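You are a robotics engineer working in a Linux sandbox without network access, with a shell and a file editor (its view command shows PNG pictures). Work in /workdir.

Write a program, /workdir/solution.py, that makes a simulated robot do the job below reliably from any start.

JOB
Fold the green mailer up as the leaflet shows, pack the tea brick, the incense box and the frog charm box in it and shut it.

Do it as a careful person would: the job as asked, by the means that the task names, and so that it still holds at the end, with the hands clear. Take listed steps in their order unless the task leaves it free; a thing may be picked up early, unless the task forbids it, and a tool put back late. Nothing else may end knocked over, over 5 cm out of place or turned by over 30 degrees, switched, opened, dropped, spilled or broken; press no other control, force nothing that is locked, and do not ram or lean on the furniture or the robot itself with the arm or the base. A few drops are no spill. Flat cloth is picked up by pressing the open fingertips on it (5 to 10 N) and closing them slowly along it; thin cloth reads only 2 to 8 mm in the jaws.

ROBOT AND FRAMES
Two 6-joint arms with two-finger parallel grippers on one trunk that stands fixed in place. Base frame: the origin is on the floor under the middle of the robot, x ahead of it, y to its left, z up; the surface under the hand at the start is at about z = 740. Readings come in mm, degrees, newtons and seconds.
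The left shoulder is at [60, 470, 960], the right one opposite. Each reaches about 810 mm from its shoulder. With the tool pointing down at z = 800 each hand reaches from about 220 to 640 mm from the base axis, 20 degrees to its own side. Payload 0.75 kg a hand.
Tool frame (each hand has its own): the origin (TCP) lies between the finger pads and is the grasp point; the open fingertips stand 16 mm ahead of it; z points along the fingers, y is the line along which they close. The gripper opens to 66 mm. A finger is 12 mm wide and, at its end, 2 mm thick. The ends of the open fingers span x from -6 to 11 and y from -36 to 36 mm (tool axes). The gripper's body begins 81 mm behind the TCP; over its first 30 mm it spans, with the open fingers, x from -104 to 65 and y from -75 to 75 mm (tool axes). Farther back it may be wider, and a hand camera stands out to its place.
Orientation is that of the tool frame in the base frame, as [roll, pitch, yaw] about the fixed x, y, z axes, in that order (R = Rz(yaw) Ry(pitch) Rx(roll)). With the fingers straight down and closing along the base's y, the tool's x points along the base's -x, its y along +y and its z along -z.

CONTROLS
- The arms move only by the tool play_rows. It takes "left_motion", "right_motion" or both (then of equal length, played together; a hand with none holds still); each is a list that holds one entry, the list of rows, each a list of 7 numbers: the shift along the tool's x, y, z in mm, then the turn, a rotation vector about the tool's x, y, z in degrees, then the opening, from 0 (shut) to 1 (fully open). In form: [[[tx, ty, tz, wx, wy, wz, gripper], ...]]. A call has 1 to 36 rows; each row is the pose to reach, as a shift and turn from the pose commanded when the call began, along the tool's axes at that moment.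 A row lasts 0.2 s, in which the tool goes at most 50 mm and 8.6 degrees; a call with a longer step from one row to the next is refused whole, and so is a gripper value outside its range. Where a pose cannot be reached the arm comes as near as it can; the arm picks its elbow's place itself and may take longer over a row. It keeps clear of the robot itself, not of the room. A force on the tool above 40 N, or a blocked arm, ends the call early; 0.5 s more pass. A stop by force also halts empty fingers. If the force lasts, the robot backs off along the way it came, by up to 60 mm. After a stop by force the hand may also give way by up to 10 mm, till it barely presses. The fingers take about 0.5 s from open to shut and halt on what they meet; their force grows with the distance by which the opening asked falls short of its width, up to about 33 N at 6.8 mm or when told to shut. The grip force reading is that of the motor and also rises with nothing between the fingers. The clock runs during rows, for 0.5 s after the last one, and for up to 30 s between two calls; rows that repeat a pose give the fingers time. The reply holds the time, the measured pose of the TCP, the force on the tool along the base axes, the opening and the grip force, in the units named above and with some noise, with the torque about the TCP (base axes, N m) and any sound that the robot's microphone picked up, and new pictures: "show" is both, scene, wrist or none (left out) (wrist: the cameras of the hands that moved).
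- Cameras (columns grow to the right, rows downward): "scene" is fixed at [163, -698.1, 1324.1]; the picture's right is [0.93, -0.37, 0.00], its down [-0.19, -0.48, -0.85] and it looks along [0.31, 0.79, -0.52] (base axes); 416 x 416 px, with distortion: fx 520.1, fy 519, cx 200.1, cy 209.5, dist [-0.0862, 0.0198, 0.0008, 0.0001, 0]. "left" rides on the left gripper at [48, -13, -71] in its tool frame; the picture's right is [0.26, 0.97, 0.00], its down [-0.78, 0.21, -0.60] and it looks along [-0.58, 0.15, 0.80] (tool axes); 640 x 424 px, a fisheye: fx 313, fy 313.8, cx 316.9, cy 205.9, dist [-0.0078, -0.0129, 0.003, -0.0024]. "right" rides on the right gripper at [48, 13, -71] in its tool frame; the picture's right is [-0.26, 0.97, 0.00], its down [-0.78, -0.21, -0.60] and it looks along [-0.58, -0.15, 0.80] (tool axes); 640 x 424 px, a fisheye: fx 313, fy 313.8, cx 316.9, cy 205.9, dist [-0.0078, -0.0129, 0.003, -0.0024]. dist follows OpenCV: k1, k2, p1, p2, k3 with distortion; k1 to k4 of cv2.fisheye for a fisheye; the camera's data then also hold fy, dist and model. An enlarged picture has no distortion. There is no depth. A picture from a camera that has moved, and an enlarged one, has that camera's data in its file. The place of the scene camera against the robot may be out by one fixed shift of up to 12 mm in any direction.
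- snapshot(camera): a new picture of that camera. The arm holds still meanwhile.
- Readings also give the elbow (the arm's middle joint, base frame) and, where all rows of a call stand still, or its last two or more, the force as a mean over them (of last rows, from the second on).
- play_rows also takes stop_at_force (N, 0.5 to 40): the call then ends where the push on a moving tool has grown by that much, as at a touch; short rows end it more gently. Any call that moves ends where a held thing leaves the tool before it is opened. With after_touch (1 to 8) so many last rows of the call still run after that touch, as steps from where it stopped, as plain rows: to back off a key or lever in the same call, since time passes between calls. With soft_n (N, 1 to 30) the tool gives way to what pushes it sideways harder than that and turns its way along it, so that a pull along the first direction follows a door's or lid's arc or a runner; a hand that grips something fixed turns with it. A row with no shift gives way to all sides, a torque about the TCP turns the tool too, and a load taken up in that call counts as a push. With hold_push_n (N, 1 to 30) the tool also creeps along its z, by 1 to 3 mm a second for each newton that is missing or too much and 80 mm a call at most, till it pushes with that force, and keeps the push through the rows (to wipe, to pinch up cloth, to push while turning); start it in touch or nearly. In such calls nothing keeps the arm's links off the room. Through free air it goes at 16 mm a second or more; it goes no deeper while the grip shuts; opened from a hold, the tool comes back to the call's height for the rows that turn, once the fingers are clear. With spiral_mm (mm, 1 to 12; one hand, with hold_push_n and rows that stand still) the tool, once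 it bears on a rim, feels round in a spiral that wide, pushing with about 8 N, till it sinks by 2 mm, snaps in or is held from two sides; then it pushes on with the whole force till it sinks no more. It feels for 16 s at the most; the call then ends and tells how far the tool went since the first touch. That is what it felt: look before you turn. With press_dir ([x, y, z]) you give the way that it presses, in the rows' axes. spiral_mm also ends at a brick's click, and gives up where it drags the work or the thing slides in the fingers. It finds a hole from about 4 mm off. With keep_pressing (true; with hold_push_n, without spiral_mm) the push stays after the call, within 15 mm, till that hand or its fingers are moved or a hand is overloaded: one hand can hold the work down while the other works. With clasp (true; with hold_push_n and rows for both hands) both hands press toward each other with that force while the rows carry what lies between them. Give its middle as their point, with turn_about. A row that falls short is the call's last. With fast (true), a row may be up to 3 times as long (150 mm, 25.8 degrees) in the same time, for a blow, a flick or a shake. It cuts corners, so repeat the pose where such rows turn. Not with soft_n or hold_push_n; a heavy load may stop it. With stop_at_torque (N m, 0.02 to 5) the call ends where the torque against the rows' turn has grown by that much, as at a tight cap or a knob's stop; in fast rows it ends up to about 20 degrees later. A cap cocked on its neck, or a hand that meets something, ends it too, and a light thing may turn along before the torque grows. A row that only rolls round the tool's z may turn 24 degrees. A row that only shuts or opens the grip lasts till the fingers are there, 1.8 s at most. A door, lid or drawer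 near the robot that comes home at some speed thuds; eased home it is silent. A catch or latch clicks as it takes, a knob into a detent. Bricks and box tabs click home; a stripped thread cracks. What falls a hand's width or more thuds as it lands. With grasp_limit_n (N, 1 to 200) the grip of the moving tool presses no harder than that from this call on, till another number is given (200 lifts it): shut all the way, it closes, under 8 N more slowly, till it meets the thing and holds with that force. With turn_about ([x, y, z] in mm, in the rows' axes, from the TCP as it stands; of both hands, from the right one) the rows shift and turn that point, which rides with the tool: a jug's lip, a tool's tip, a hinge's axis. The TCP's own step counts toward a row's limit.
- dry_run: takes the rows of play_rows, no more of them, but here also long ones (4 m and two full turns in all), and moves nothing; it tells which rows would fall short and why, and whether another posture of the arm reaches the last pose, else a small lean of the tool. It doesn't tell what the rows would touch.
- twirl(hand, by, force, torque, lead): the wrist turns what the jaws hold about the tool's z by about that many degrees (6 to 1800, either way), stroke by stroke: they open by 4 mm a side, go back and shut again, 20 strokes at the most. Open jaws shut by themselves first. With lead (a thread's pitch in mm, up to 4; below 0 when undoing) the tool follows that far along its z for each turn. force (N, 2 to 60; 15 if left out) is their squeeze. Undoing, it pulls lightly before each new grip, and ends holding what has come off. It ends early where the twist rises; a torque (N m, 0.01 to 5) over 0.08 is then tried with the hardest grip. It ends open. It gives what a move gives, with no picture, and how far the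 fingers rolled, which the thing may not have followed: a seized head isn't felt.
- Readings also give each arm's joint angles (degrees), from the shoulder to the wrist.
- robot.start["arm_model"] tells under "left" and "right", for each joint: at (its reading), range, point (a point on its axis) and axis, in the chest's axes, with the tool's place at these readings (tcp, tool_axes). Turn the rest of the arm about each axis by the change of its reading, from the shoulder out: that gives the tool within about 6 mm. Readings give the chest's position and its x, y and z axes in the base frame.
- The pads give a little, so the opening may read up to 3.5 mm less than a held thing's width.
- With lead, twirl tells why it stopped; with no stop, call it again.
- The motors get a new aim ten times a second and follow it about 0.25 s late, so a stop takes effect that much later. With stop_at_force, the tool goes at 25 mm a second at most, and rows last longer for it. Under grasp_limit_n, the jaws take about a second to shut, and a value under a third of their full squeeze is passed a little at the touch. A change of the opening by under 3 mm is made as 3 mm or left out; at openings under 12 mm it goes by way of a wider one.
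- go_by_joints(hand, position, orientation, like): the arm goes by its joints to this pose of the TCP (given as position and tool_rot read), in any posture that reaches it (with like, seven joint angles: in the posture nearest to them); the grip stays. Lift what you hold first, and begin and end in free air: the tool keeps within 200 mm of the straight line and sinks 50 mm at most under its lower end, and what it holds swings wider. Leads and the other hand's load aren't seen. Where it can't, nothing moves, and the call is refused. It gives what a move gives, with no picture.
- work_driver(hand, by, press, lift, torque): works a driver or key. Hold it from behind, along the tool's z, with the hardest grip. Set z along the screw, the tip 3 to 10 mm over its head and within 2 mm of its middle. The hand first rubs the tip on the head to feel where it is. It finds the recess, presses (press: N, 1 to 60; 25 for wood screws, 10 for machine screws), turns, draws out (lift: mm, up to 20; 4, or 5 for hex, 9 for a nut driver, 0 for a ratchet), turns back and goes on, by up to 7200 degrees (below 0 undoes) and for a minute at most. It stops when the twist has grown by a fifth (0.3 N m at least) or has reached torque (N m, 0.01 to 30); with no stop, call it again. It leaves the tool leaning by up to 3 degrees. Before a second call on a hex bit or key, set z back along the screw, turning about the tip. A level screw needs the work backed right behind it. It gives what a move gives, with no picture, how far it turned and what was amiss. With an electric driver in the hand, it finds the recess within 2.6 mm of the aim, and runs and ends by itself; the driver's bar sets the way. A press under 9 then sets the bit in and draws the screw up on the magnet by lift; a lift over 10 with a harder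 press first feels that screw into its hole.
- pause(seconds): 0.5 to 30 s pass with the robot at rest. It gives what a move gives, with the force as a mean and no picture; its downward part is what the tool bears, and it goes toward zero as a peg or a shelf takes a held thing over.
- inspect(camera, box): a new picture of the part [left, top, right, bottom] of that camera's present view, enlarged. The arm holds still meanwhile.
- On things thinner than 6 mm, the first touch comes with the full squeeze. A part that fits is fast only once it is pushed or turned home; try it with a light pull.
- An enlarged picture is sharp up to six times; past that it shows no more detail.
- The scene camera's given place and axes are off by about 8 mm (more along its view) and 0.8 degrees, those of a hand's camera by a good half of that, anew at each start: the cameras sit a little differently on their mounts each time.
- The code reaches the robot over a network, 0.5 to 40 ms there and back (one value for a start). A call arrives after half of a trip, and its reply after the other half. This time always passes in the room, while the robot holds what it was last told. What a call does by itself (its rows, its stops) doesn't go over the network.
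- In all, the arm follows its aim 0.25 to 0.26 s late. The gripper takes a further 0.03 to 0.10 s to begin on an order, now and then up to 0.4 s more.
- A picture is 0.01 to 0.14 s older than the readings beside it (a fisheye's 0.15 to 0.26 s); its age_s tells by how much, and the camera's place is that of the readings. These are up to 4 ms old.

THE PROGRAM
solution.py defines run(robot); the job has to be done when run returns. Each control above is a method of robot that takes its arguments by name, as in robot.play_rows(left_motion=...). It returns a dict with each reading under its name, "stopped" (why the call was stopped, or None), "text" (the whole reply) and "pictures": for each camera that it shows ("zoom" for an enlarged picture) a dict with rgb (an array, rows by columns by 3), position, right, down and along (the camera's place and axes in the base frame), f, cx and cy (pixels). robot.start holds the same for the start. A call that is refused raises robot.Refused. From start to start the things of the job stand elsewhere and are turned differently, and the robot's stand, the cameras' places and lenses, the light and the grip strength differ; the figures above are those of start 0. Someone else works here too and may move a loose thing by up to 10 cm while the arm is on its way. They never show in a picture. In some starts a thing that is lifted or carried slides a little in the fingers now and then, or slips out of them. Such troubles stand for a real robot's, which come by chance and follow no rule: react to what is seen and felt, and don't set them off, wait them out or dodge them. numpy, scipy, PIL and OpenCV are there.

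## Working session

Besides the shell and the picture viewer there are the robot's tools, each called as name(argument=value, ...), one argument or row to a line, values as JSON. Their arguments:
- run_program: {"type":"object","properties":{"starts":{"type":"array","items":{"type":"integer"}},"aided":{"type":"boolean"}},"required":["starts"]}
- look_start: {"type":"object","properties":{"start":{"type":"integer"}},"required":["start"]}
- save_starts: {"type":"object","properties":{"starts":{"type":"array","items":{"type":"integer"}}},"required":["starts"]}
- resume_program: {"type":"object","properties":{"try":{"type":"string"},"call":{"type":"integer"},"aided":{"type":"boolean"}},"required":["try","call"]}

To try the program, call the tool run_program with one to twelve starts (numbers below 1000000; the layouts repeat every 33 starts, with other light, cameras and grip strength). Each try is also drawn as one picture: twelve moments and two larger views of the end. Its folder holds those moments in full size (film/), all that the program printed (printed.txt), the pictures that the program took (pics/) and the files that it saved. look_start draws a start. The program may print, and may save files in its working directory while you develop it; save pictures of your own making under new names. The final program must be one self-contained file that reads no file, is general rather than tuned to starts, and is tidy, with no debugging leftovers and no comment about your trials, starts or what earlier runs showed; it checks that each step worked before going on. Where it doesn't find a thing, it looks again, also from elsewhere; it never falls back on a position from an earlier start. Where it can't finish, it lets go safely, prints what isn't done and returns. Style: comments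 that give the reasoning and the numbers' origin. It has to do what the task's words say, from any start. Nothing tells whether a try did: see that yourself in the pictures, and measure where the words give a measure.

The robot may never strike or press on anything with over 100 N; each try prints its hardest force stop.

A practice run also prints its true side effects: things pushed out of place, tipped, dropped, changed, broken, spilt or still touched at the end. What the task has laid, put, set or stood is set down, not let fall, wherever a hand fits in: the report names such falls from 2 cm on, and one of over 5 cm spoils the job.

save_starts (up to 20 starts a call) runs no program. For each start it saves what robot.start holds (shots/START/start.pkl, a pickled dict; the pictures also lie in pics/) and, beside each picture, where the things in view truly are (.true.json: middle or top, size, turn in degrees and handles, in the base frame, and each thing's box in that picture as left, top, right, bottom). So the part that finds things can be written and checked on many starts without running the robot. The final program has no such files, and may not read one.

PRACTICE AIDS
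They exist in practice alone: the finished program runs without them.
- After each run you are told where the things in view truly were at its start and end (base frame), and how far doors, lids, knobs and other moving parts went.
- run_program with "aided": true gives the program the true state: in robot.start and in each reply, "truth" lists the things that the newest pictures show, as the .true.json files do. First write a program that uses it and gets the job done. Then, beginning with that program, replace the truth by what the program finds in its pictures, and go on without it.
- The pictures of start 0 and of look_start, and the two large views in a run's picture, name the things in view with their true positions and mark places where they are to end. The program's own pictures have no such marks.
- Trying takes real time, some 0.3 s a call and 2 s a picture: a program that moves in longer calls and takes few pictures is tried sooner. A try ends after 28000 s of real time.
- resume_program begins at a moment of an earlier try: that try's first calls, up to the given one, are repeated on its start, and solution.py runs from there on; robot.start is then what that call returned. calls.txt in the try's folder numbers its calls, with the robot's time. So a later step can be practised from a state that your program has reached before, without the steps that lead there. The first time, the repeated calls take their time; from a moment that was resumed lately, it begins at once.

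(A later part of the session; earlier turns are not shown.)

```bash
cd /workdir && python3 - <<'EOF'
p='src/c_card.py'; s=open(p).read()
i=s.index("class Item:")
s=s[:i]+'''class Item:
    """One of the three small boxes. Its yaw is that of its long side; the jaws close across that."""

    def __init__(self, name, size, text, hues):
        self.name, self.size, self.text, self.hues = name, vec(*size), text, hues
        self.at, self.yaw = None, 0.  # the middle of its underside, in the base frame

    def cloud(self):
        half = self.size * (.5, .5, 0)
        return block_points(-half, self.size - half, 8) @ rz(self.yaw).T + self.at

    def looks(self, x, y):
        """For each of its hues: how much of it there is at these points of its top, and where that counts. Each box
        bears the same frog's head, scaled to its width, over a line of text."""
        length, width, _ = self.size
        u, v, inset = np.abs(x) / width, y / width, np.minimum(length / 2 - np.abs(x), width / 2 - np.abs(y))
        eye = np.hypot(u - .142, v - .27)
        ink = ((np.hypot(u / .277, (v - .107) / .18) < 1) | (eye < .092)) & (eye > .045)
        ink = ink + .5 * (np.abs(x) < self.text[0] / 2) * (np.abs(y + .278 * width) < self.text[1] / 2)
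        return {hue: look for hue, look in zip(self.hues, (((inset > 0) - ink, inset > -6), (ink, inset > 2))) if hue}


# Name, size, the length and height of the text on top, and the hues of box and print that stand out from the table.
ITEMS = [('tea brick', (75, 46, 17), (61, 6.4), (None, 'red')), ('incense box', (70, 36, 16), (48, 8), ('purple', None)),
         ('frog charm box', (48, 44, 17), (40, 4.2), ('yellow', 'green'))]

'''
open(p,'w').write(s)
p='src/d_see.py'; s=open(p).read()
i=s.index("def hue_layer(")
s=s[:i]+'''def hue_layer(picture, hue):
    """From 0 to 1, how much each pixel has of the hue. Ratios of colours hold in shadow too."""
    red, green, blue = np.moveaxis(np.log(picture['colour']), 2, 0)
    amount, none, full = {'red': (np.minimum(red - green, red - blue) - np.maximum(green - blue - .3, 0), .15, .7),
                          'green': (np.minimum(green - red, green - blue), -.05, .25),
                          'purple': (np.minimum(blue - green, 2 * (red - green)), .1, .35),
                          'yellow': (np.minimum(red - blue, green - blue) - 2 * np.maximum(green - red - .1, 0), .45, 1)}[hue]
    return np.clip((amount - none) / (full - none), 0, 1)


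def find_item(picture, item, around, reach):
    """The best match of the item's top with the picture, coarse to fine, within `reach` of a point on the surface that
    it lies on. Gives its worth (1 is perfect, 0 no better than bare table), place and yaw."""
    layers, at, yaw = {hue: hue_layer(picture, hue) for hue in item.hues if hue}, vec(*around), 0
    for cell, reach, turns in ((3, reach, range(0, 360, 12)), (1, 6, range(-8, 9, 2)), (.5, 1.5, np.arange(-1.5, 2, .5))):
        def soft(layer):
            return cv2.GaussianBlur(np.float32(layer), (0, 0), max(1.5 / cell, .8))
        half, shift, best = int(50 / cell), int(reach / cell), (-1e9,)
        x, y = cell * np.mgrid[-half - shift:half + shift + 1, -half - shift:half + shift + 1]
        pixels = project(picture, at + np.c_[x.ravel(), y.ravel(), np.full(x.size, item.size[2])]).reshape(*x.shape, 2)
        seen = {hue: soft(sample(layer, pixels, 0)) for hue, layer in layers.items()}
        x, y = (grid[shift:-shift, shift:-shift] for grid in (x, y))
        for angle in yaw + vec(*turns):
            worth = 0
            for hue, (look, counts) in item.looks(x * cos(angle) + y * sin(angle), y * cos(angle) - x * sin(angle)).items():
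                look = soft(look) * counts
                worth += (2 * cv2.matchTemplate(seen[hue], look, cv2.TM_CCORR)
                          - cv2.matchTemplate(seen[hue] ** 2, np.float32(counts), cv2.TM_CCORR)) / np.vdot(look, look)
            _, top, _, (column, row) = cv2.minMaxLoc(worth / len(seen))
            best = max(best, (top, row - shift, column - shift, angle))
        at, yaw = at + cell * vec(*best[1:3], 0), best[3]
    return best[0], at, yaw
'''
open(p,'w').write(s)
EOF
R=$(ls tmp/ds_*.pkl| sed 's/tmp.ds_//;s/.pkl//'); time dev/par.sh dev/evi.py $R; python3 dev/eis.py 8
python3 - <<'EOF'
import pickle,glob,numpy as np
R=[dict(r,run=f[16:-4]) for f in sorted(glob.glob('/workdir/tmp/ei_*.pkl')) for r in pickle.load(open(f,'rb'))]
print([(r['run'],r['j'],r['name'][:3],round(r['w'],2)) for r in R if r['use']=='item' and (r['w']<.7 or abs(r['dy'])>8)])
print([(r['run'],r['j'],r['name'][:3],round(r['w'],2),r['at'].round()) for r in R if np.hypot(*r['d'])>12 and r['w']>.3][:8])
EOF
```

```text
tea item 0 n 61 w 0.82 0.83 0.89 0.94 0.96 | d 0.0 0.5 1.1 4.5 5.4 | yaw 0 0 1 2 5 | bad 0 -
tea item 1 n 43 w 0.76 0.77 0.85 0.91 0.93 | d 0.0 0.0 1.1 2.0 2.2 | yaw 0 0 1 5 7 | bad 0 -
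tea items 0 n 38 w 0.05 0.46 0.70 0.81 0.82 | d 0.3 0.5 2.0 3.7 3.9 | yaw 0 1 2 10 33 | bad 62 0.00 0.00 0.02 0.42 0.43
tea survey 0 n 53 w 0.28 0.55 0.76 0.85 0.88 | d 0.1 0.5 2.0 4.5 5.4 | yaw 0 0 2 7 10 | bad 59 0.00 0.00 0.01 0.40 0.41
inc item 0 n 66 w 0.93 0.95 0.98 0.99 1.00 | d 0.0 0.7 2.6 4.7 6.4 | yaw 0 0 0 1 1 | bad 0 -
inc item 1 n 27 w 0.50 0.51 0.93 0.97 0.98 | d 0.0 0.4 1.4 2.6 2.9 | yaw 0 0 1 2 2 | bad 0 -
inc items 0 n 51 w 0.22 0.49 0.88 0.96 0.98 | d 0.0 1.1 3.5 8.1 8.5 | yaw 0 0 0 180 180 | bad 55 0.00 0.00 0.00 0.01 0.02
inc survey 0 n 55 w 0.80 0.81 0.91 0.98 0.99 | d 0.5 0.7 2.7 8.0 8.5 | yaw 0 0 0 178 179 | bad 57 0.00 0.00 0.00 0.03 0.25
fro item 0 n 45 w 0.88 0.89 0.91 0.95 0.95 | d 0.5 0.5 2.1 5.0 5.4 | yaw 0 0 0 2 3 | bad 0 -
fro item 1 n 13 w 0.76 0.78 0.91 0.93 0.95 | d 0.5 0.5 1.0 2.7 3.0 | yaw 0 0 1 73 179 | bad 0 -
fro items 0 n 65 w 0.61 0.65 0.72 0.77 0.88 | d 0.6 0.8 2.8 7.7 9.2 | yaw 0 0 1 145 180 | bad 85 0.20 0.22 0.27 0.39 0.40
fro survey 0 n 44 w 0.35 0.64 0.75 0.86 0.89 | d 0.6 0.7 2.3 4.3 5.5 | yaw 0 0 2 6 6 | bad 68 0.18 0.21 0.27 0.37 0.40
cpu 0.05 0.06 0.08 0.14 0.15
103_start4 7 items inc w 0.87 [ 582. -304.  740.] [ 590. -306.  740.] dy -180 age 0
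087_start4 5 items inc w 0.87 [ 582. -304.  740.] [ 590. -306.  740.] dy 180 age 0
103_start4 2 survey inc w 0.87 [ 582. -304.  740.] [ 590. -306.  740.] dy -179 age 0
103_start4 17 items inc w 0.86 [ 540. -260.  740.] [ 546. -262.  740.] dy -180 age 0
088_start4 5 items inc w 0.85 [ 582. -303.  740.] [ 590. -305.  740.] dy -180 age 0
088_start4 2 survey inc w 0.85 [ 582. -304.  740.] [ 590. -305.  740.] dy -179 age 0
103_start4 5 items inc w 0.85 [ 582. -304.  740.] [ 590. -306.  740.] dy 180 age 0
103_start4 9 items inc w 0.85 [ 582. -304.  740.] [ 590. -306.  740.] dy -179 age 0
[('087_start10', 17, 'inc', 0.55), ('087_start10', 18, 'inc', 0.55), ('087_start14', 24, 'inc', 0.53), ('087_start14', 25, 'inc', 0.52), ('087_start14', 26, 'inc', 0.51), ('087_start2', 16, 'inc', 0.51), ('087_start2', 17, 'inc', 0.5), ('087_start28', 23, 'inc', 0.56), ('087_start28', 24, 'inc', 0.56), ('087_start28', 25, 'inc', 0.55), ('103_start0', 26, 'fro', 0.76)]
[('087_start10', 0, 'fro', 0.32, array([716.,  50., 740.])), ('087_start10', 8, 'fro', 0.31, array([716.,  50., 740.])), ('087_start10', 10, 'fro', 0.32, array([718.,  50., 740.])), ('087_start10', 20, 'fro', 0.32, array([720.,  54., 740.])), ('087_start10', 21, 'inc', 0.48, array([426., -48., 740.])), ('087_start14', 1, 'fro', 0.36, array([288., 244., 740.])), ('087_start14', 8, 'fro', 0.33, array([518.,  89., 740.])), ('087_start14', 10, 'fro', 0.32, array([518., 102., 740.]))]
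real	1m5.369s
user	1m58.711s
sys	0m6.875s
```

```bash
cd /workdir && cat > dev/vj.py <<'EOF'
exec(open('/workdir/dev/ds.py').read())
ims=[]
for spec in sys.argv[1:]:
    run,j=spec.split(':'); j=int(j); D=pickle.load(open(f'/workdir/tmp/ds_{run}.pkl','rb'))
    looks=[dict(views=[v]) for k,v in enumerate(D['survey']) if k%10>7]+[o for o in D['looks'] if o['use'][0]!='mailer']
    ims.append(label(looks[j]['views'][0][2]['rgb'],spec))
sheet(ims,2,600)
EOF
python3 dev/vj.py 087_start14:24 087_start2:16 103_start0:26 087_start28:23
```

```text
(no output)
```

View /workdir/tmp/s.png

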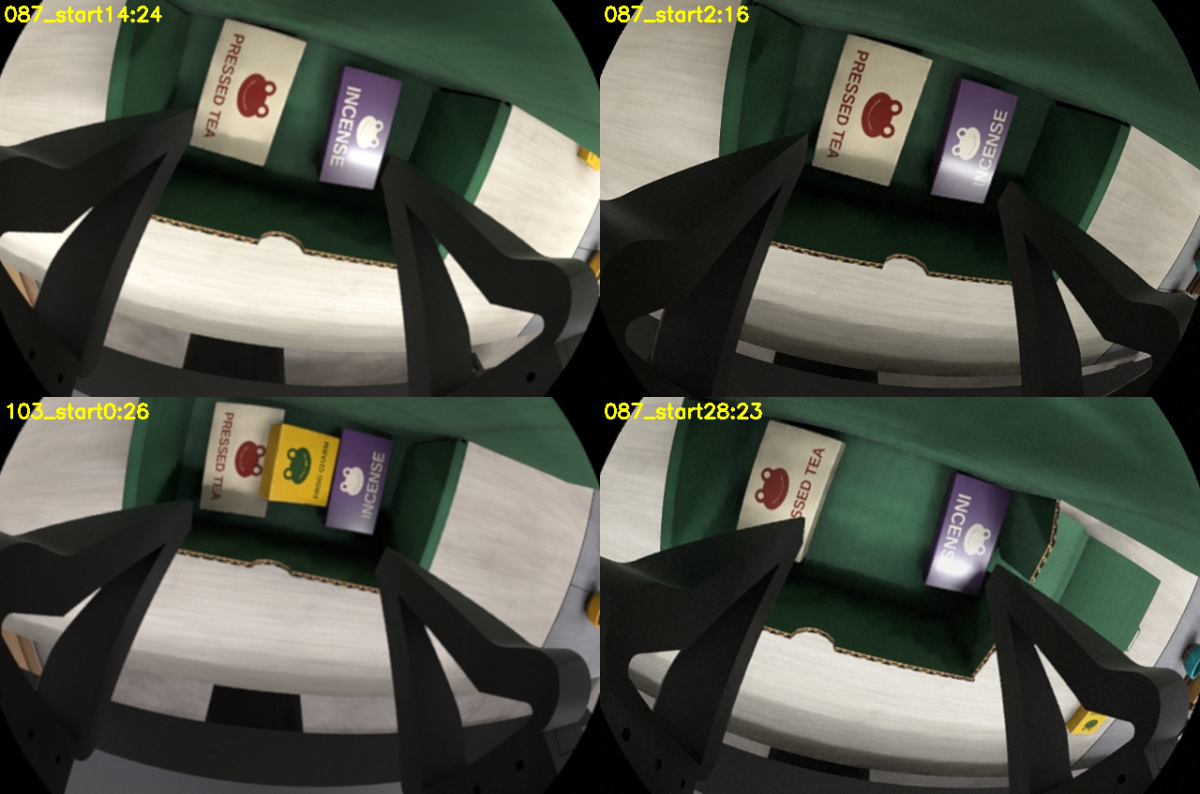

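```bash
cd /workdir && python3 - <<'EOF'
p='src/d_see.py'; s=open(p).read()
s=s.replace('''    """From 0 to 1, how much each pixel has of the hue. Ratios of colours hold in shadow too."""
    red, green, blue = np.moveaxis(np.log(picture['colour']), 2, 0)
''','''    """From 0 to 1, how much each pixel has of the hue, against the table. Ratios of colours hold in shadow too."""
    table = np.median(picture['colour'][np.abs(picture['bright'] - .9) < .15], axis=0)
    red, green, blue = np.moveaxis(np.log(picture['colour'] / table), 2, 0)
''').replace("np.maximum(green - blue - .3, 0), .15, .7)","np.maximum(green - blue - .3, 0), .12, .65)").replace("(np.minimum(blue - green, 2 * (red - green)), .1, .35)","(np.minimum(blue - green, 3 * (red - green)), .08, .28)").replace("np.maximum(green - red - .1, 0), .45, 1)","np.maximum(green - red - .15, 0), .3, .85)").replace("green - blue), -.05, .25)","green - blue), 0, .3)")
open(p,'w').write(s)
EOF
R=$(ls tmp/ds_*.pkl| sed 's/tmp.ds_//;s/.pkl//'); dev/par.sh dev/evi.py $R; python3 dev/eis.py 0
```

```text
tea item 0 n 61 w 0.85 0.86 0.90 0.94 0.94 | d 0.0 0.5 1.1 4.5 5.4 | yaw 0 0 1 2 5 | bad 0 -
tea item 1 n 43 w 0.79 0.81 0.85 0.90 0.91 | d 0.0 0.0 1.0 2.1 2.2 | yaw 0 0 1 5 5 | bad 0 -
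tea items 0 n 38 w 0.05 0.51 0.74 0.79 0.81 | d 0.3 0.5 2.2 3.7 3.9 | yaw 0 0 2 9 33 | bad 62 0.00 0.00 0.01 0.48 0.52
tea survey 0 n 53 w 0.29 0.56 0.78 0.83 0.86 | d 0.1 0.5 2.0 4.5 5.4 | yaw 0 0 2 5 5 | bad 59 0.00 0.00 0.01 0.47 0.48
inc item 0 n 66 w 0.99 0.99 0.99 1.00 1.00 | d 0.0 0.7 2.6 4.7 6.0 | yaw 0 0 0 1 1 | bad 0 -
inc item 1 n 27 w 0.50 0.54 0.98 0.99 1.00 | d 0.0 0.0 1.4 2.5 2.9 | yaw 0 0 1 2 3 | bad 0 -
inc items 0 n 51 w 0.34 0.54 0.89 0.94 0.97 | d 0.0 1.1 3.3 8.3 9.0 | yaw 0 0 0 180 180 | bad 55 0.00 0.00 0.00 0.02 0.04
inc survey 0 n 55 w 0.79 0.80 0.93 0.98 0.99 | d 0.1 0.6 2.7 8.4 8.6 | yaw 0 0 0 178 180 | bad 57 0.00 0.00 0.02 0.08 0.26
fro item 0 n 45 w 0.88 0.89 0.91 0.93 0.94 | d 0.5 0.8 2.1 5.2 5.4 | yaw 0 0 1 2 3 | bad 0 -
fro item 1 n 13 w 0.76 0.77 0.90 0.91 0.92 | d 0.5 0.5 1.0 2.7 3.0 | yaw 0 0 1 73 179 | bad 0 -
fro items 0 n 65 w 0.51 0.67 0.71 0.75 0.83 | d 0.7 1.0 2.2 4.6 5.1 | yaw 0 0 1 3 6 | bad 85 0.19 0.20 0.27 0.39 0.40
fro survey 0 n 47 w 0.26 0.29 0.73 0.84 0.88 | d 0.9 1.0 2.0 4.3 5.5 | yaw 0 0 2 6 6 | bad 65 0.19 0.20 0.27 0.39 0.40
cpu 0.05 0.06 0.08 0.14 0.15
```

```bash
cd /workdir && cp -r src dev/src_104pre && python3 - <<'EOF'
def edit(p,*pairs):
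    s=open(p).read()
    for a,b in pairs:
        assert a in s,(p,a)
        s=s.replace(a,b)
    open(p,'w').write(s)
edit('src/d_see.py',
('''def track_mailer(pictures, guesses):
    """The mailer in the pictures, and its misfit with them. A step has left it near one of the guesses, most likely
    the first. Only if none of that fits are the creases searched that they all agree on, and those not far."""
    worked = {name: fold_range(name) for name in CREASES if len({guess.folds[name] for guess in guesses}) > 1}
    others = {name: np.clip(guesses[0].folds[name] + vec(-45, 45), *fold_range(name)) for name in CREASES}
''','''def track_mailer(pictures, guesses, creases):
    """The mailer in the pictures, and its misfit with them. A step has left it near one of the guesses, most likely
    the first. Only if none of that fits are the creases searched that they all agree on, and those not far."""
    worked = {name: fold_range(name) for name in creases if len({guess.folds[name] for guess in guesses}) > 1}
    others = {name: np.clip(guesses[0].folds[name] + vec(-45, 45), *fold_range(name)) for name in creases}
'''),
("""                                               for name in CREASES})
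        misfit""","""                                               for name in creases})
        misfit"""))
edit('dev/evm.py',("track_mailer(pics,G)","track_mailer(pics,G,CREASES)"))
edit('src/b_arm.py',("        self.load = None  # the item that it carries\n","""        self.load = None  # the item that it carries
        # For the posture from which it watches the mailer: what its camera is still off by, and where it sees
        # green that is not the mailer's.
        self.watch_error, self.other_green = np.zeros(6), None
"""))
edit('src/e_move.py',
("""        self.station = None  # where""","""        self.earlier = []  # the other shapes and places that the mailer may have kept since the last look
        self.creases = list(CREASES)  # those that can still move
        self.packed = []
        self.station = None  # where"""))
edit('src/f_job.py',("""                self.mailer = mailer
                return views
""","""                self.mailer = mailer
                return self.learn_watch(views[len(self.SURVEY) + 1::len(views) // 2])
"""))
s=open('src/f_job.py').read().rstrip('\n')+'''

    def learn_watch(self, views):
        """The calibration leaves up to 3 mm in any one posture. For the one used most, that is taken out too."""
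        for arm, q, picture in views:
            picture = arm.camera(picture, q)
            change = fit_camera(picture, self.mailer, (10, 5, 3, 3))
            arm.watch_error = np.zeros(6) if change is None else change
            arm.other_green = Sight(shifted(picture, arm.watch_error), self.mailer).other_green()

'''
open('src/f_job.py','w').write(s)
edit('src/g_fold.py',
("""        self.mailer = self.shaped(shape)

    def placed""","""        self.mailer, self.earlier = self.shaped(shape), [self.mailer, *self.earlier]

    def placed"""),
("        self.mailer = self.mailer.changed({'x': x, 'y': y, 'yaw': yaw})","        self.expect({'x': x, 'y': y, 'yaw': yaw})"),
('''    def check_hold(self):
        """A hand that takes hold drags the mailer a little; more than that means that it has missed."""
        was = self.mailer
        self.locate()
        if norm''','''    def check_hold(self, *pictures):
        """A hand that takes hold drags the mailer a little; more than that means that it has missed."""
        was = self.mailer
        self.locate(*pictures)
        if not self.other.push.any() or norm'''))
s=open('src/g_fold.py').read(); i=s.index("    def roll_side(self):")
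s=s[:i]+'''    def stays_rolled(self):
        """A side wall that has sprung back is seen edge on from the watch posture, so the hand also looks down from
        where it is. What is rolled in cannot be seen, but only that keeps the side wall upright."""
        rolled = dict(zip(SIDE_CREASES, (90, 90, 90)))
        self.expect(dict(zip(SIDE_CREASES, (50, 50, 60))))
        self.expect(rolled)
        self.earlier = self.earlier[:1]
        self.check_hold(self.picture(self.own))
        if self.fold(('side', 1)) > 75:
            self.mailer = self.shaped(rolled)
            return True
        self.locked.discard(self.side)
        return False

    def roll_over(self):
        """Rolls the inner wall over, squeezes it to the side wall and presses both down."""
        arm, (rise, iron), (sweep, arc), holder = self.own, self.crease_stroke(), self.roll_stroke(), self.aim(self.other)
        self.approach(arm, rise + iron + sweep + arc)
        self.go(arm, *rise, speed=10)
        for part, tag in ((iron, 'ironed'), (sweep, 'stood'), (arc[:9], 'rolled'), (arc[9:], 'over')):
            rows = self.track(arm, part, 15)
            back = [(self.other.goal, 0, self.frame @ holder.push - .75 * push * (1, 1, 0)) for _, _, push in rows]
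            self.play({arm: rows, self.other: back})
            self.peek(tag)
        clamp = Pose((-2, 85, 14), turn(-6 * Y) @ upright(180))
        self.go(arm, arc[-1].moved(grip=0), arc[-1].moved(grip=0), clamp, clamp)
        for squeeze, forces in ((10, (10, 18, 24, 24)), (19, (12, 22, 29, 29))):
            if self.side not in self.locked:
                self.go(arm, clamp, clamp, *(clamp.moved(push=-force * UP) for force in forces), grasp_limit_n=squeeze)
                self.peek('down')
                self.go(arm, clamp, clamp)
        self.go(arm, *(clamp.moved(grip=grip) for grip in (.2, .3, .4, .5, .5)), grasp_limit_n=200)
        self.lift_off(arm, 90 * UP)

    def press_home(self):
        """Presses on top of the rolled wall till its tab clicks."""
        arm, top = self.own, Pose((0, 83, 70), turn(-12 * Y) @ upright(180, 0, 8))
        self.approach(arm, [top.moved(40 * UP), top])
        self.go(arm, top.moved(10 * UP))
        self.go(arm, top, speed=2)
        for force in (12, 21, 27):
            self.go(arm, *[top.moved(push=-force * UP)] * 2)
            self.peek(force)
            if force > 20 and self.side in self.locked:
                break
        self.lift_off(arm)

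    def roll_side(self, last_try):
        if not self.other.push.any() or self.aim(self.other).at[2] < 30:
            self.hands_off()
            self.locate()
            stroke = sum(self.crease_stroke() + self.roll_stroke(), [])
            self.hold_front(self.sweep(self.own, stroke + [stroke[-1].moved(90 * UP, grip=.5)]), force=14)
        if self.fold(('side', 1)) < 75:
            self.locked.discard(self.side)
            self.roll_over()
            if not self.stays_rolled():
                return
        self.press_home()
        # A wall that stays through press after press is home, even if its click went unheard.
        if self.stays_rolled() and (self.side in self.locked or last_try):
            hidden = [*SIDE_CREASES, ('front ear', 1), ('back ear', 1)]
            self.mailer = self.shaped(dict.fromkeys([*hidden, 'front', 'back'], 90))
            self.creases = [name for name in self.creases if name not in map(self.key, hidden)]
            self.locked.add(self.side)
            self.let_go(self.other)

'''
open('src/g_fold.py','w').write(s)
edit('src/j_plan.py',
("(lambda _: self.roll_side(), lambda: self.side in self.locked and self.fold(*SIDE_CREASES) > 255))","(lambda n: self.roll_side(n == 3), lambda: ('side', self.side) not in self.creases), tries=4)"),
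("            faces.append(self.local","            self.packed.append(item)\n            faces.append(self.local"),
("""        self.hands_off()

    def close_lid""","""        self.things.clear()

    def close_lid"""))
open('src/k_look.py','w').write('''    # -- Looking

    def picture(self, arm):
        _, q, picture = self.photo(arm)
        return arm.camera(picture, q)

    def watch(self, arm):
        picture = shifted(self.picture(arm), arm.watch_error)
        picture['votes'][arm.other_green & (picture['votes'] > 0)] = 0
        return picture

    def locate(self, *pictures):
        """The free hands step back and look where the mailer is and how it is folded. If they can make no sense of
        what they see, a hand that holds it lets go and looks too."""
        free = [arm for arm in self.arms.values() if not (arm.push.any() or arm.load)]
        for arm in free:
            self.stand_back(arm)
        if not self.stirred:
            return
        guesses = [self.mailer, *self.earlier]
        self.mailer, misfit = track_mailer([*map(self.watch, free), *pictures], guesses, self.creases)
        self.earlier, self.stirred = [], False
        self.report_look(guesses, misfit, len(free), len(pictures))
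        if misfit > 1000 and any(arm.push.any() for arm in self.arms.values()):
            self.earlier = guesses
            self.hands_off()
            self.locate()

    def sees(self, item, picture, around, reach, least=.58):
        """Whether the item shows in the picture, noting where. Other things on the table match by 0.5 at the most."""
        worth, at, yaw = find_item(picture, item, around, reach)
        self.report_item(item, worth, at, yaw, least)
        if worth > least:
            item.at, item.yaw = at, yaw
            self.things[item.name] = item.cloud()
        return worth > least

    def find_items(self):
        """Each hand looks over its half of the table, from one place after another while an item is missing."""
        missing = [item for item in self.items if item not in self.packed]
        for q, arm in itertools.product(self.SEARCH + [self.WATCH] + self.SURVEY[:2], self.arms.values()):
            if missing:
                self.stand_back(self.arms[-arm.sign])
                self.swing(arm, vec(*q), 1)
                picture = self.picture(arm)
                missing = [item for item in missing if not self.sees(item, picture, (450, 200 * arm.sign, TABLE), 270)]
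        self.hands_off()
        for item in missing:
            if not (self.locked and self.look_inside(item, CARD)):
                raise Trouble(f'the {item.name} is not to be seen')

    def look_at(self, item, arm):
        """A hand that is over the item looks at it, and around it as far as someone may have moved it."""
        return self.sees(item, self.picture(arm), item.at, 120)

    def look_inside(self, item, height):
        """A hand looks down into the mailer. Glare may hide part of an item, but nothing else there is like it."""
        arm = self.arms[1]
        self.hands_off()
        self.face(1)
        self.approach(arm, [Pose((-20, 0, 125), upright(180, -self.LEAN), 1)])
        found = self.sees(item, self.picture(arm), self.mailer.origin + height * UP, 80, .42)
        self.stand_back(arm)
        return found

''')
edit('src/i_pack.py',
("""            was = item.at, item.yaw
            self.look_at(item, arm)
            if norm(item.at - was[0]) < 2 and abs(wrap(2 * (item.yaw - was[1]))) < 6:
                break
        else:
            raise Trouble(f'the {item.name} cannot be gripped')
        grasp = poses[1]
        self.go(arm, grasp.moved(20 * UP))
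""","""            grasp = poses[1]
            if self.is_still_there(item, arm, 2):
                self.go(arm, grasp.moved(20 * UP))
                if self.is_still_there(item, arm, 7):
                    break
        else:
            raise Trouble(f'the {item.name} cannot be gripped')
"""),
("        for _ in range(6):\n            room, arm, poses","        for _ in range(9):\n            room, arm, poses"),
("    def pick(self, item, to, yaws, leans):",'''    def is_still_there(self, item, arm, within):
        """Whether the hand over the item sees it within so many mm, and 1.5 times as many degrees, of where it was."""
        at, yaw = item.at, item.yaw
        if not self.look_at(item, arm):
            self.find_items()
            return False
        return norm(item.at - at) < within and abs(wrap(2 * (item.yaw - yaw))) / 2 < 1.5 * within

    def pick(self, item, to, yaws, leans):'''),
("""        self.release(arm, 18)
        self.look_at(item, arm)
""","""        self.release(arm, 18)
        self.is_still_there(item, arm, 0)
"""),
("""        item.at = self.mailer.origin + self.frame @ vec(4, y, CARD)
        self.look_inside(item)
""","""        if not self.look_inside(item, CARD + height * (height > 10)):
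            self.find_items()
"""))
s=open('src/z_dev.py').read()
i=s.index("    def cheat(s):"); j=s.index("    def peek(s,tag=''):")
s=s[:i]+'''    def truth(s):
        p=s.true_place(); xy=rz(s.off[2])[:2,:2]@p[:2]+s.off[:2]; return Mailer(*xy,p[2]+s.off[2],{**s.mailer.folds,**s.true_folds(2)})
    def report_look(s,guesses,misfit,n,extra):
        m=s.mailer; s.log[-1]['look']=dict(n=n,extra=extra,guesses=[(g.x,g.y,g.yaw,g.folds) for g in guesses],est=(m.x,m.y,m.yaw,m.folds),creases=list(s.creases),misfit=misfit)
        g=guesses[0]; new=[f'{short(k)}={m.folds[k]:.0f}' for k in CREASES if any(abs(x.folds[k]-m.folds[k])>4 for x in guesses)]
        if not s.T: return s.say('look',n,extra,'mis',misfit,'m',fm((m.x,m.y,m.yaw),1),*new)
        t=s.truth(); s.log[-1]['look']['true']=(t.x,t.y,t.yaw,t.folds); d=vec(m.x-t.x,m.y-t.y,m.yaw-t.yaw)
        bad=[f'{short(k)}={t.folds[k]:.0f}{m.folds[k]-t.folds[k]:+.0f}' for k in s.creases if abs(m.folds[k]-t.folds[k])>(18 if k[0] in('top','inner') or t.folds[k]<0 else 7)]
        s.say('LOOK' if bad or misfit>80 or np.abs(d).max()>3.5 else 'look',n,extra,'mis',misfit,'d',fm(d,1),*new,*(['WRONG']+bad if bad else []))
    def report_item(s,item,worth,at,yaw,least):
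        t=s.T.get(item.name); w=['item',item.name[:3],'w %.2f'%worth,'ok' if worth>least else 'no',fm(at[:2]),'%.0f'%yaw]
        if t: w+=['d',fm(at[:2]-rz(s.off[2])[:2,:2]@t['centre'][:2]-s.off[:2],1),'%.0f'%wrap(yaw-t['yaw']-s.off[2])]
        if worth>least or least<.5 or item.at is not None and norm(at-item.at)<130: s.say(*w)
'''+s[j:]
i=s.index("    def true_item(s,item):"); j=s.index("    def peek_arm(")
s=s[:i]+s[j:]
s=s.replace("    def tie(s):\n","    def tie(s):\n        if not s.T: return\n")
s=s.replace("        if tag in('stood','cracked','rolled','ironed','eased','over','down','pulled',12,21,27): s.zoom(s.own,None)\n","        if tag in ZOOM: s.zoom(s.own,None)\n").replace("def short(k)","ZOOM=()\ndef short(k)")
s=s.replace("('robot','arms','own','other','mailer','log','items')},","('robot','arms','own','other','mailer','log','items','earlier','packed')},'packed':[i.name for i in s.packed],")
s=s.replace("i.at,i.yaw=v\n","i.at,i.yaw=v\n            s.packed=[i for i in s.items if i.name in st.get('packed',[])]\n")
s=s.replace("s.log[-1]['look']=dict(n=n,","s.log[-1]['look']=dict(watch={k:(a.watch_error,a.other_green) for k,a in s.arms.items()},n=n,")
open('src/z_dev.py','w').write(s)
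open('src/t1.py','w').write('''def trial(b):
    b.survey(); b.tie(); b.find_items()
    b.mark('cal')
    for step in(b.make_room,b.raise_walls,b.fold_ears,b.make_sides,b.pack,b.close_lid):
        step(); b.mark(step.__name__)
''')
EOF
cat src/dry.py
```

```text
# [L=layout] dry.py trial.py : runs a trial without the robot, printing margins per move
import pickle,glob,sys,time,os
open('/workdir/tmp/all%d.py'%os.getpid(),'w').write(src:=''.join(open(f).read() for f in sorted(glob.glob('/workdir/src/[a-s]_*.py'))+['/workdir/src/z_dev.py']+sys.argv[1:2]))
os.rename('/workdir/tmp/all%d.py'%os.getpid(),'/workdir/tmp/all.py')
exec(compile(src,'/workdir/tmp/all.py','exec'))
LAY=pickle.load(open('/workdir/tmp/lay.pkl','rb')); V=int(os.environ.get('V',1))
class Fake:
    start=pickle.load(open('/workdir/shots/14/start.pkl','rb'))
    class Refused(Exception): pass
class Dry(Dev):
    def __init__(s,L):
        super().__init__(Fake); s.T={}; s.lay=LAY[L]; t=s.lay['green mailer']; s.mailer=Mailer(*t['centre'][:2],wrap(t['yaw']+90)); s.acc={}; s.rows=0
        if 'M' in os.environ: s.mailer=Mailer(*eval(os.environ['M']))
        for a in s.arms.values(): a.goal=a.q=a.sent=s.PARK.copy()
    def call(s,c,**k):
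        for a in s.arms.values():
            a.q=a.goal.copy(); a.force=-a.push; a.gap=a.grip*66 or (s.want if k.get('grasp_limit_n')==8 or a.load else 55 if k.get('grasp_limit_n',9)<=3 else 2)
        s.locked|={s.side} if s.own.push[2]<-20 and s.aim(s.own).at[2]>65 and s.fold(('side',1))>85 else set(); s.t+=.5+.2*max([len(v[0]) for n,v in k.items() if n.endswith('motion')]+[0]); s.n+=1
        return {'stopped':None,'text':''}
    def photo(s,a): pass
    def by_joints(s,a,q): a.goal=a.q=a.sent=q.copy()
    def play(s,tr,**o):
        for a,rows in tr.items():
            ot=s.arms[-a.sign]; O=hand_points(*ot.pose(ot.goal),ot.grip)
            for q,g,_ in rows:
                p,R=a.pose(q); P=hand_points(p,R,g)
                v=[a.ease(q),deck_distance(P),hand_distance(p,R,g,O) if len(tr)==1 else 60,P[-len(BODY_POINTS):,2].min()-TABLE,leaflet_distance(P),np.abs(P[P[:,2]<TABLE+45,1]).max(initial=0)*-1]
                s.acc[a.name]=np.minimum(s.acc.get(a.name,[999]*6),v)
        super().play(tr,**o)
    def say(s,*w):
        if V or w[0] in('TROUBLE',) or str(w[1:2])=="('aside',)": print(*[round(x,1) if isinstance(x,float) else x for x in w])
    def report_stage(s,what,stage,tried):
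        if s.acc: s.say('      ease/deck/hand/table/leaf/low y',*[f"{h} {v.round().astype(int)}" for h,v in s.acc.items()]); s.acc={}
        s.say('#',what,s.side,stage,tried,'t',s.t)
    def peek(s,tag=''):
        if V>1: s.report_stage(tag,'','')
    def see_mailer(s,v): pass
    def see_items(s,v): pass
    def mark(s,n): pass
    def look_at(s,i,a): s.want=i.size[1]; s.things[i.name]=i.cloud()
    def drag(s,i): a=i.at; super().drag(i); print('drag',i.name,fm(i.at[:2]-a[:2]))
    def true_item(s,i):
        t=s.lay[i.name]; i.at,i.yaw=vec(*t['centre'][:2],TABLE),t['yaw']; s.things[i.name]=i.cloud()
    def tie(s): pass
    def survey(s): pass
for L in eval(os.environ.get('L','22')+','):
    t=time.time(); b=Dry(L)
    try: trial(b); r='ok'
    except Trouble as e: b.report_trouble(e); r='FAIL'
    print('layout',L,r,'cpu %.0f'%(time.time()-t),'sim %.0f'%b.t,'calls',b.n,flush=True)
```

```bash
cd /workdir/src && python3 - <<'EOF'
s=open('dry.py').read()
s=s.replace("""    def see_mailer(s,v): pass
    def see_items(s,v): pass
""","""    def picture(s,a): pass
    def watch(s,a): pass
    def report_look(s,*a): pass
""").replace("""    def look_at(s,i,a): s.want=i.size[1]; s.things[i.name]=i.cloud()
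""","""    def sees(s,i,*a):
        if i.at is None: s.true_item(i)
        s.want=i.size[1]; s.things[i.name]=i.cloud(); return True
""").replace("for L in eval(","track_mailer=lambda p,g,c:(g[0],0)\nfor L in eval(")
open('dry.py','w').write(s)
EOF
V=0 L=4,17 OMP_NUM_THREADS=1 python3 dry.py t1.py 2>&1 | tail -8; ./mk.sh t1.py
```

```text
     aside regrip incense box
drag incense box -46 46
layout 4 ok cpu 43 sim 1621 calls 488
     aside tea brick [530. 250. 740.] 135.0
     aside incense box [ 290. -320.  740.] 90.0
     aside regrip tea brick
     aside regrip frog charm box
layout 17 ok cpu 46 sim 1628 calls 491
```

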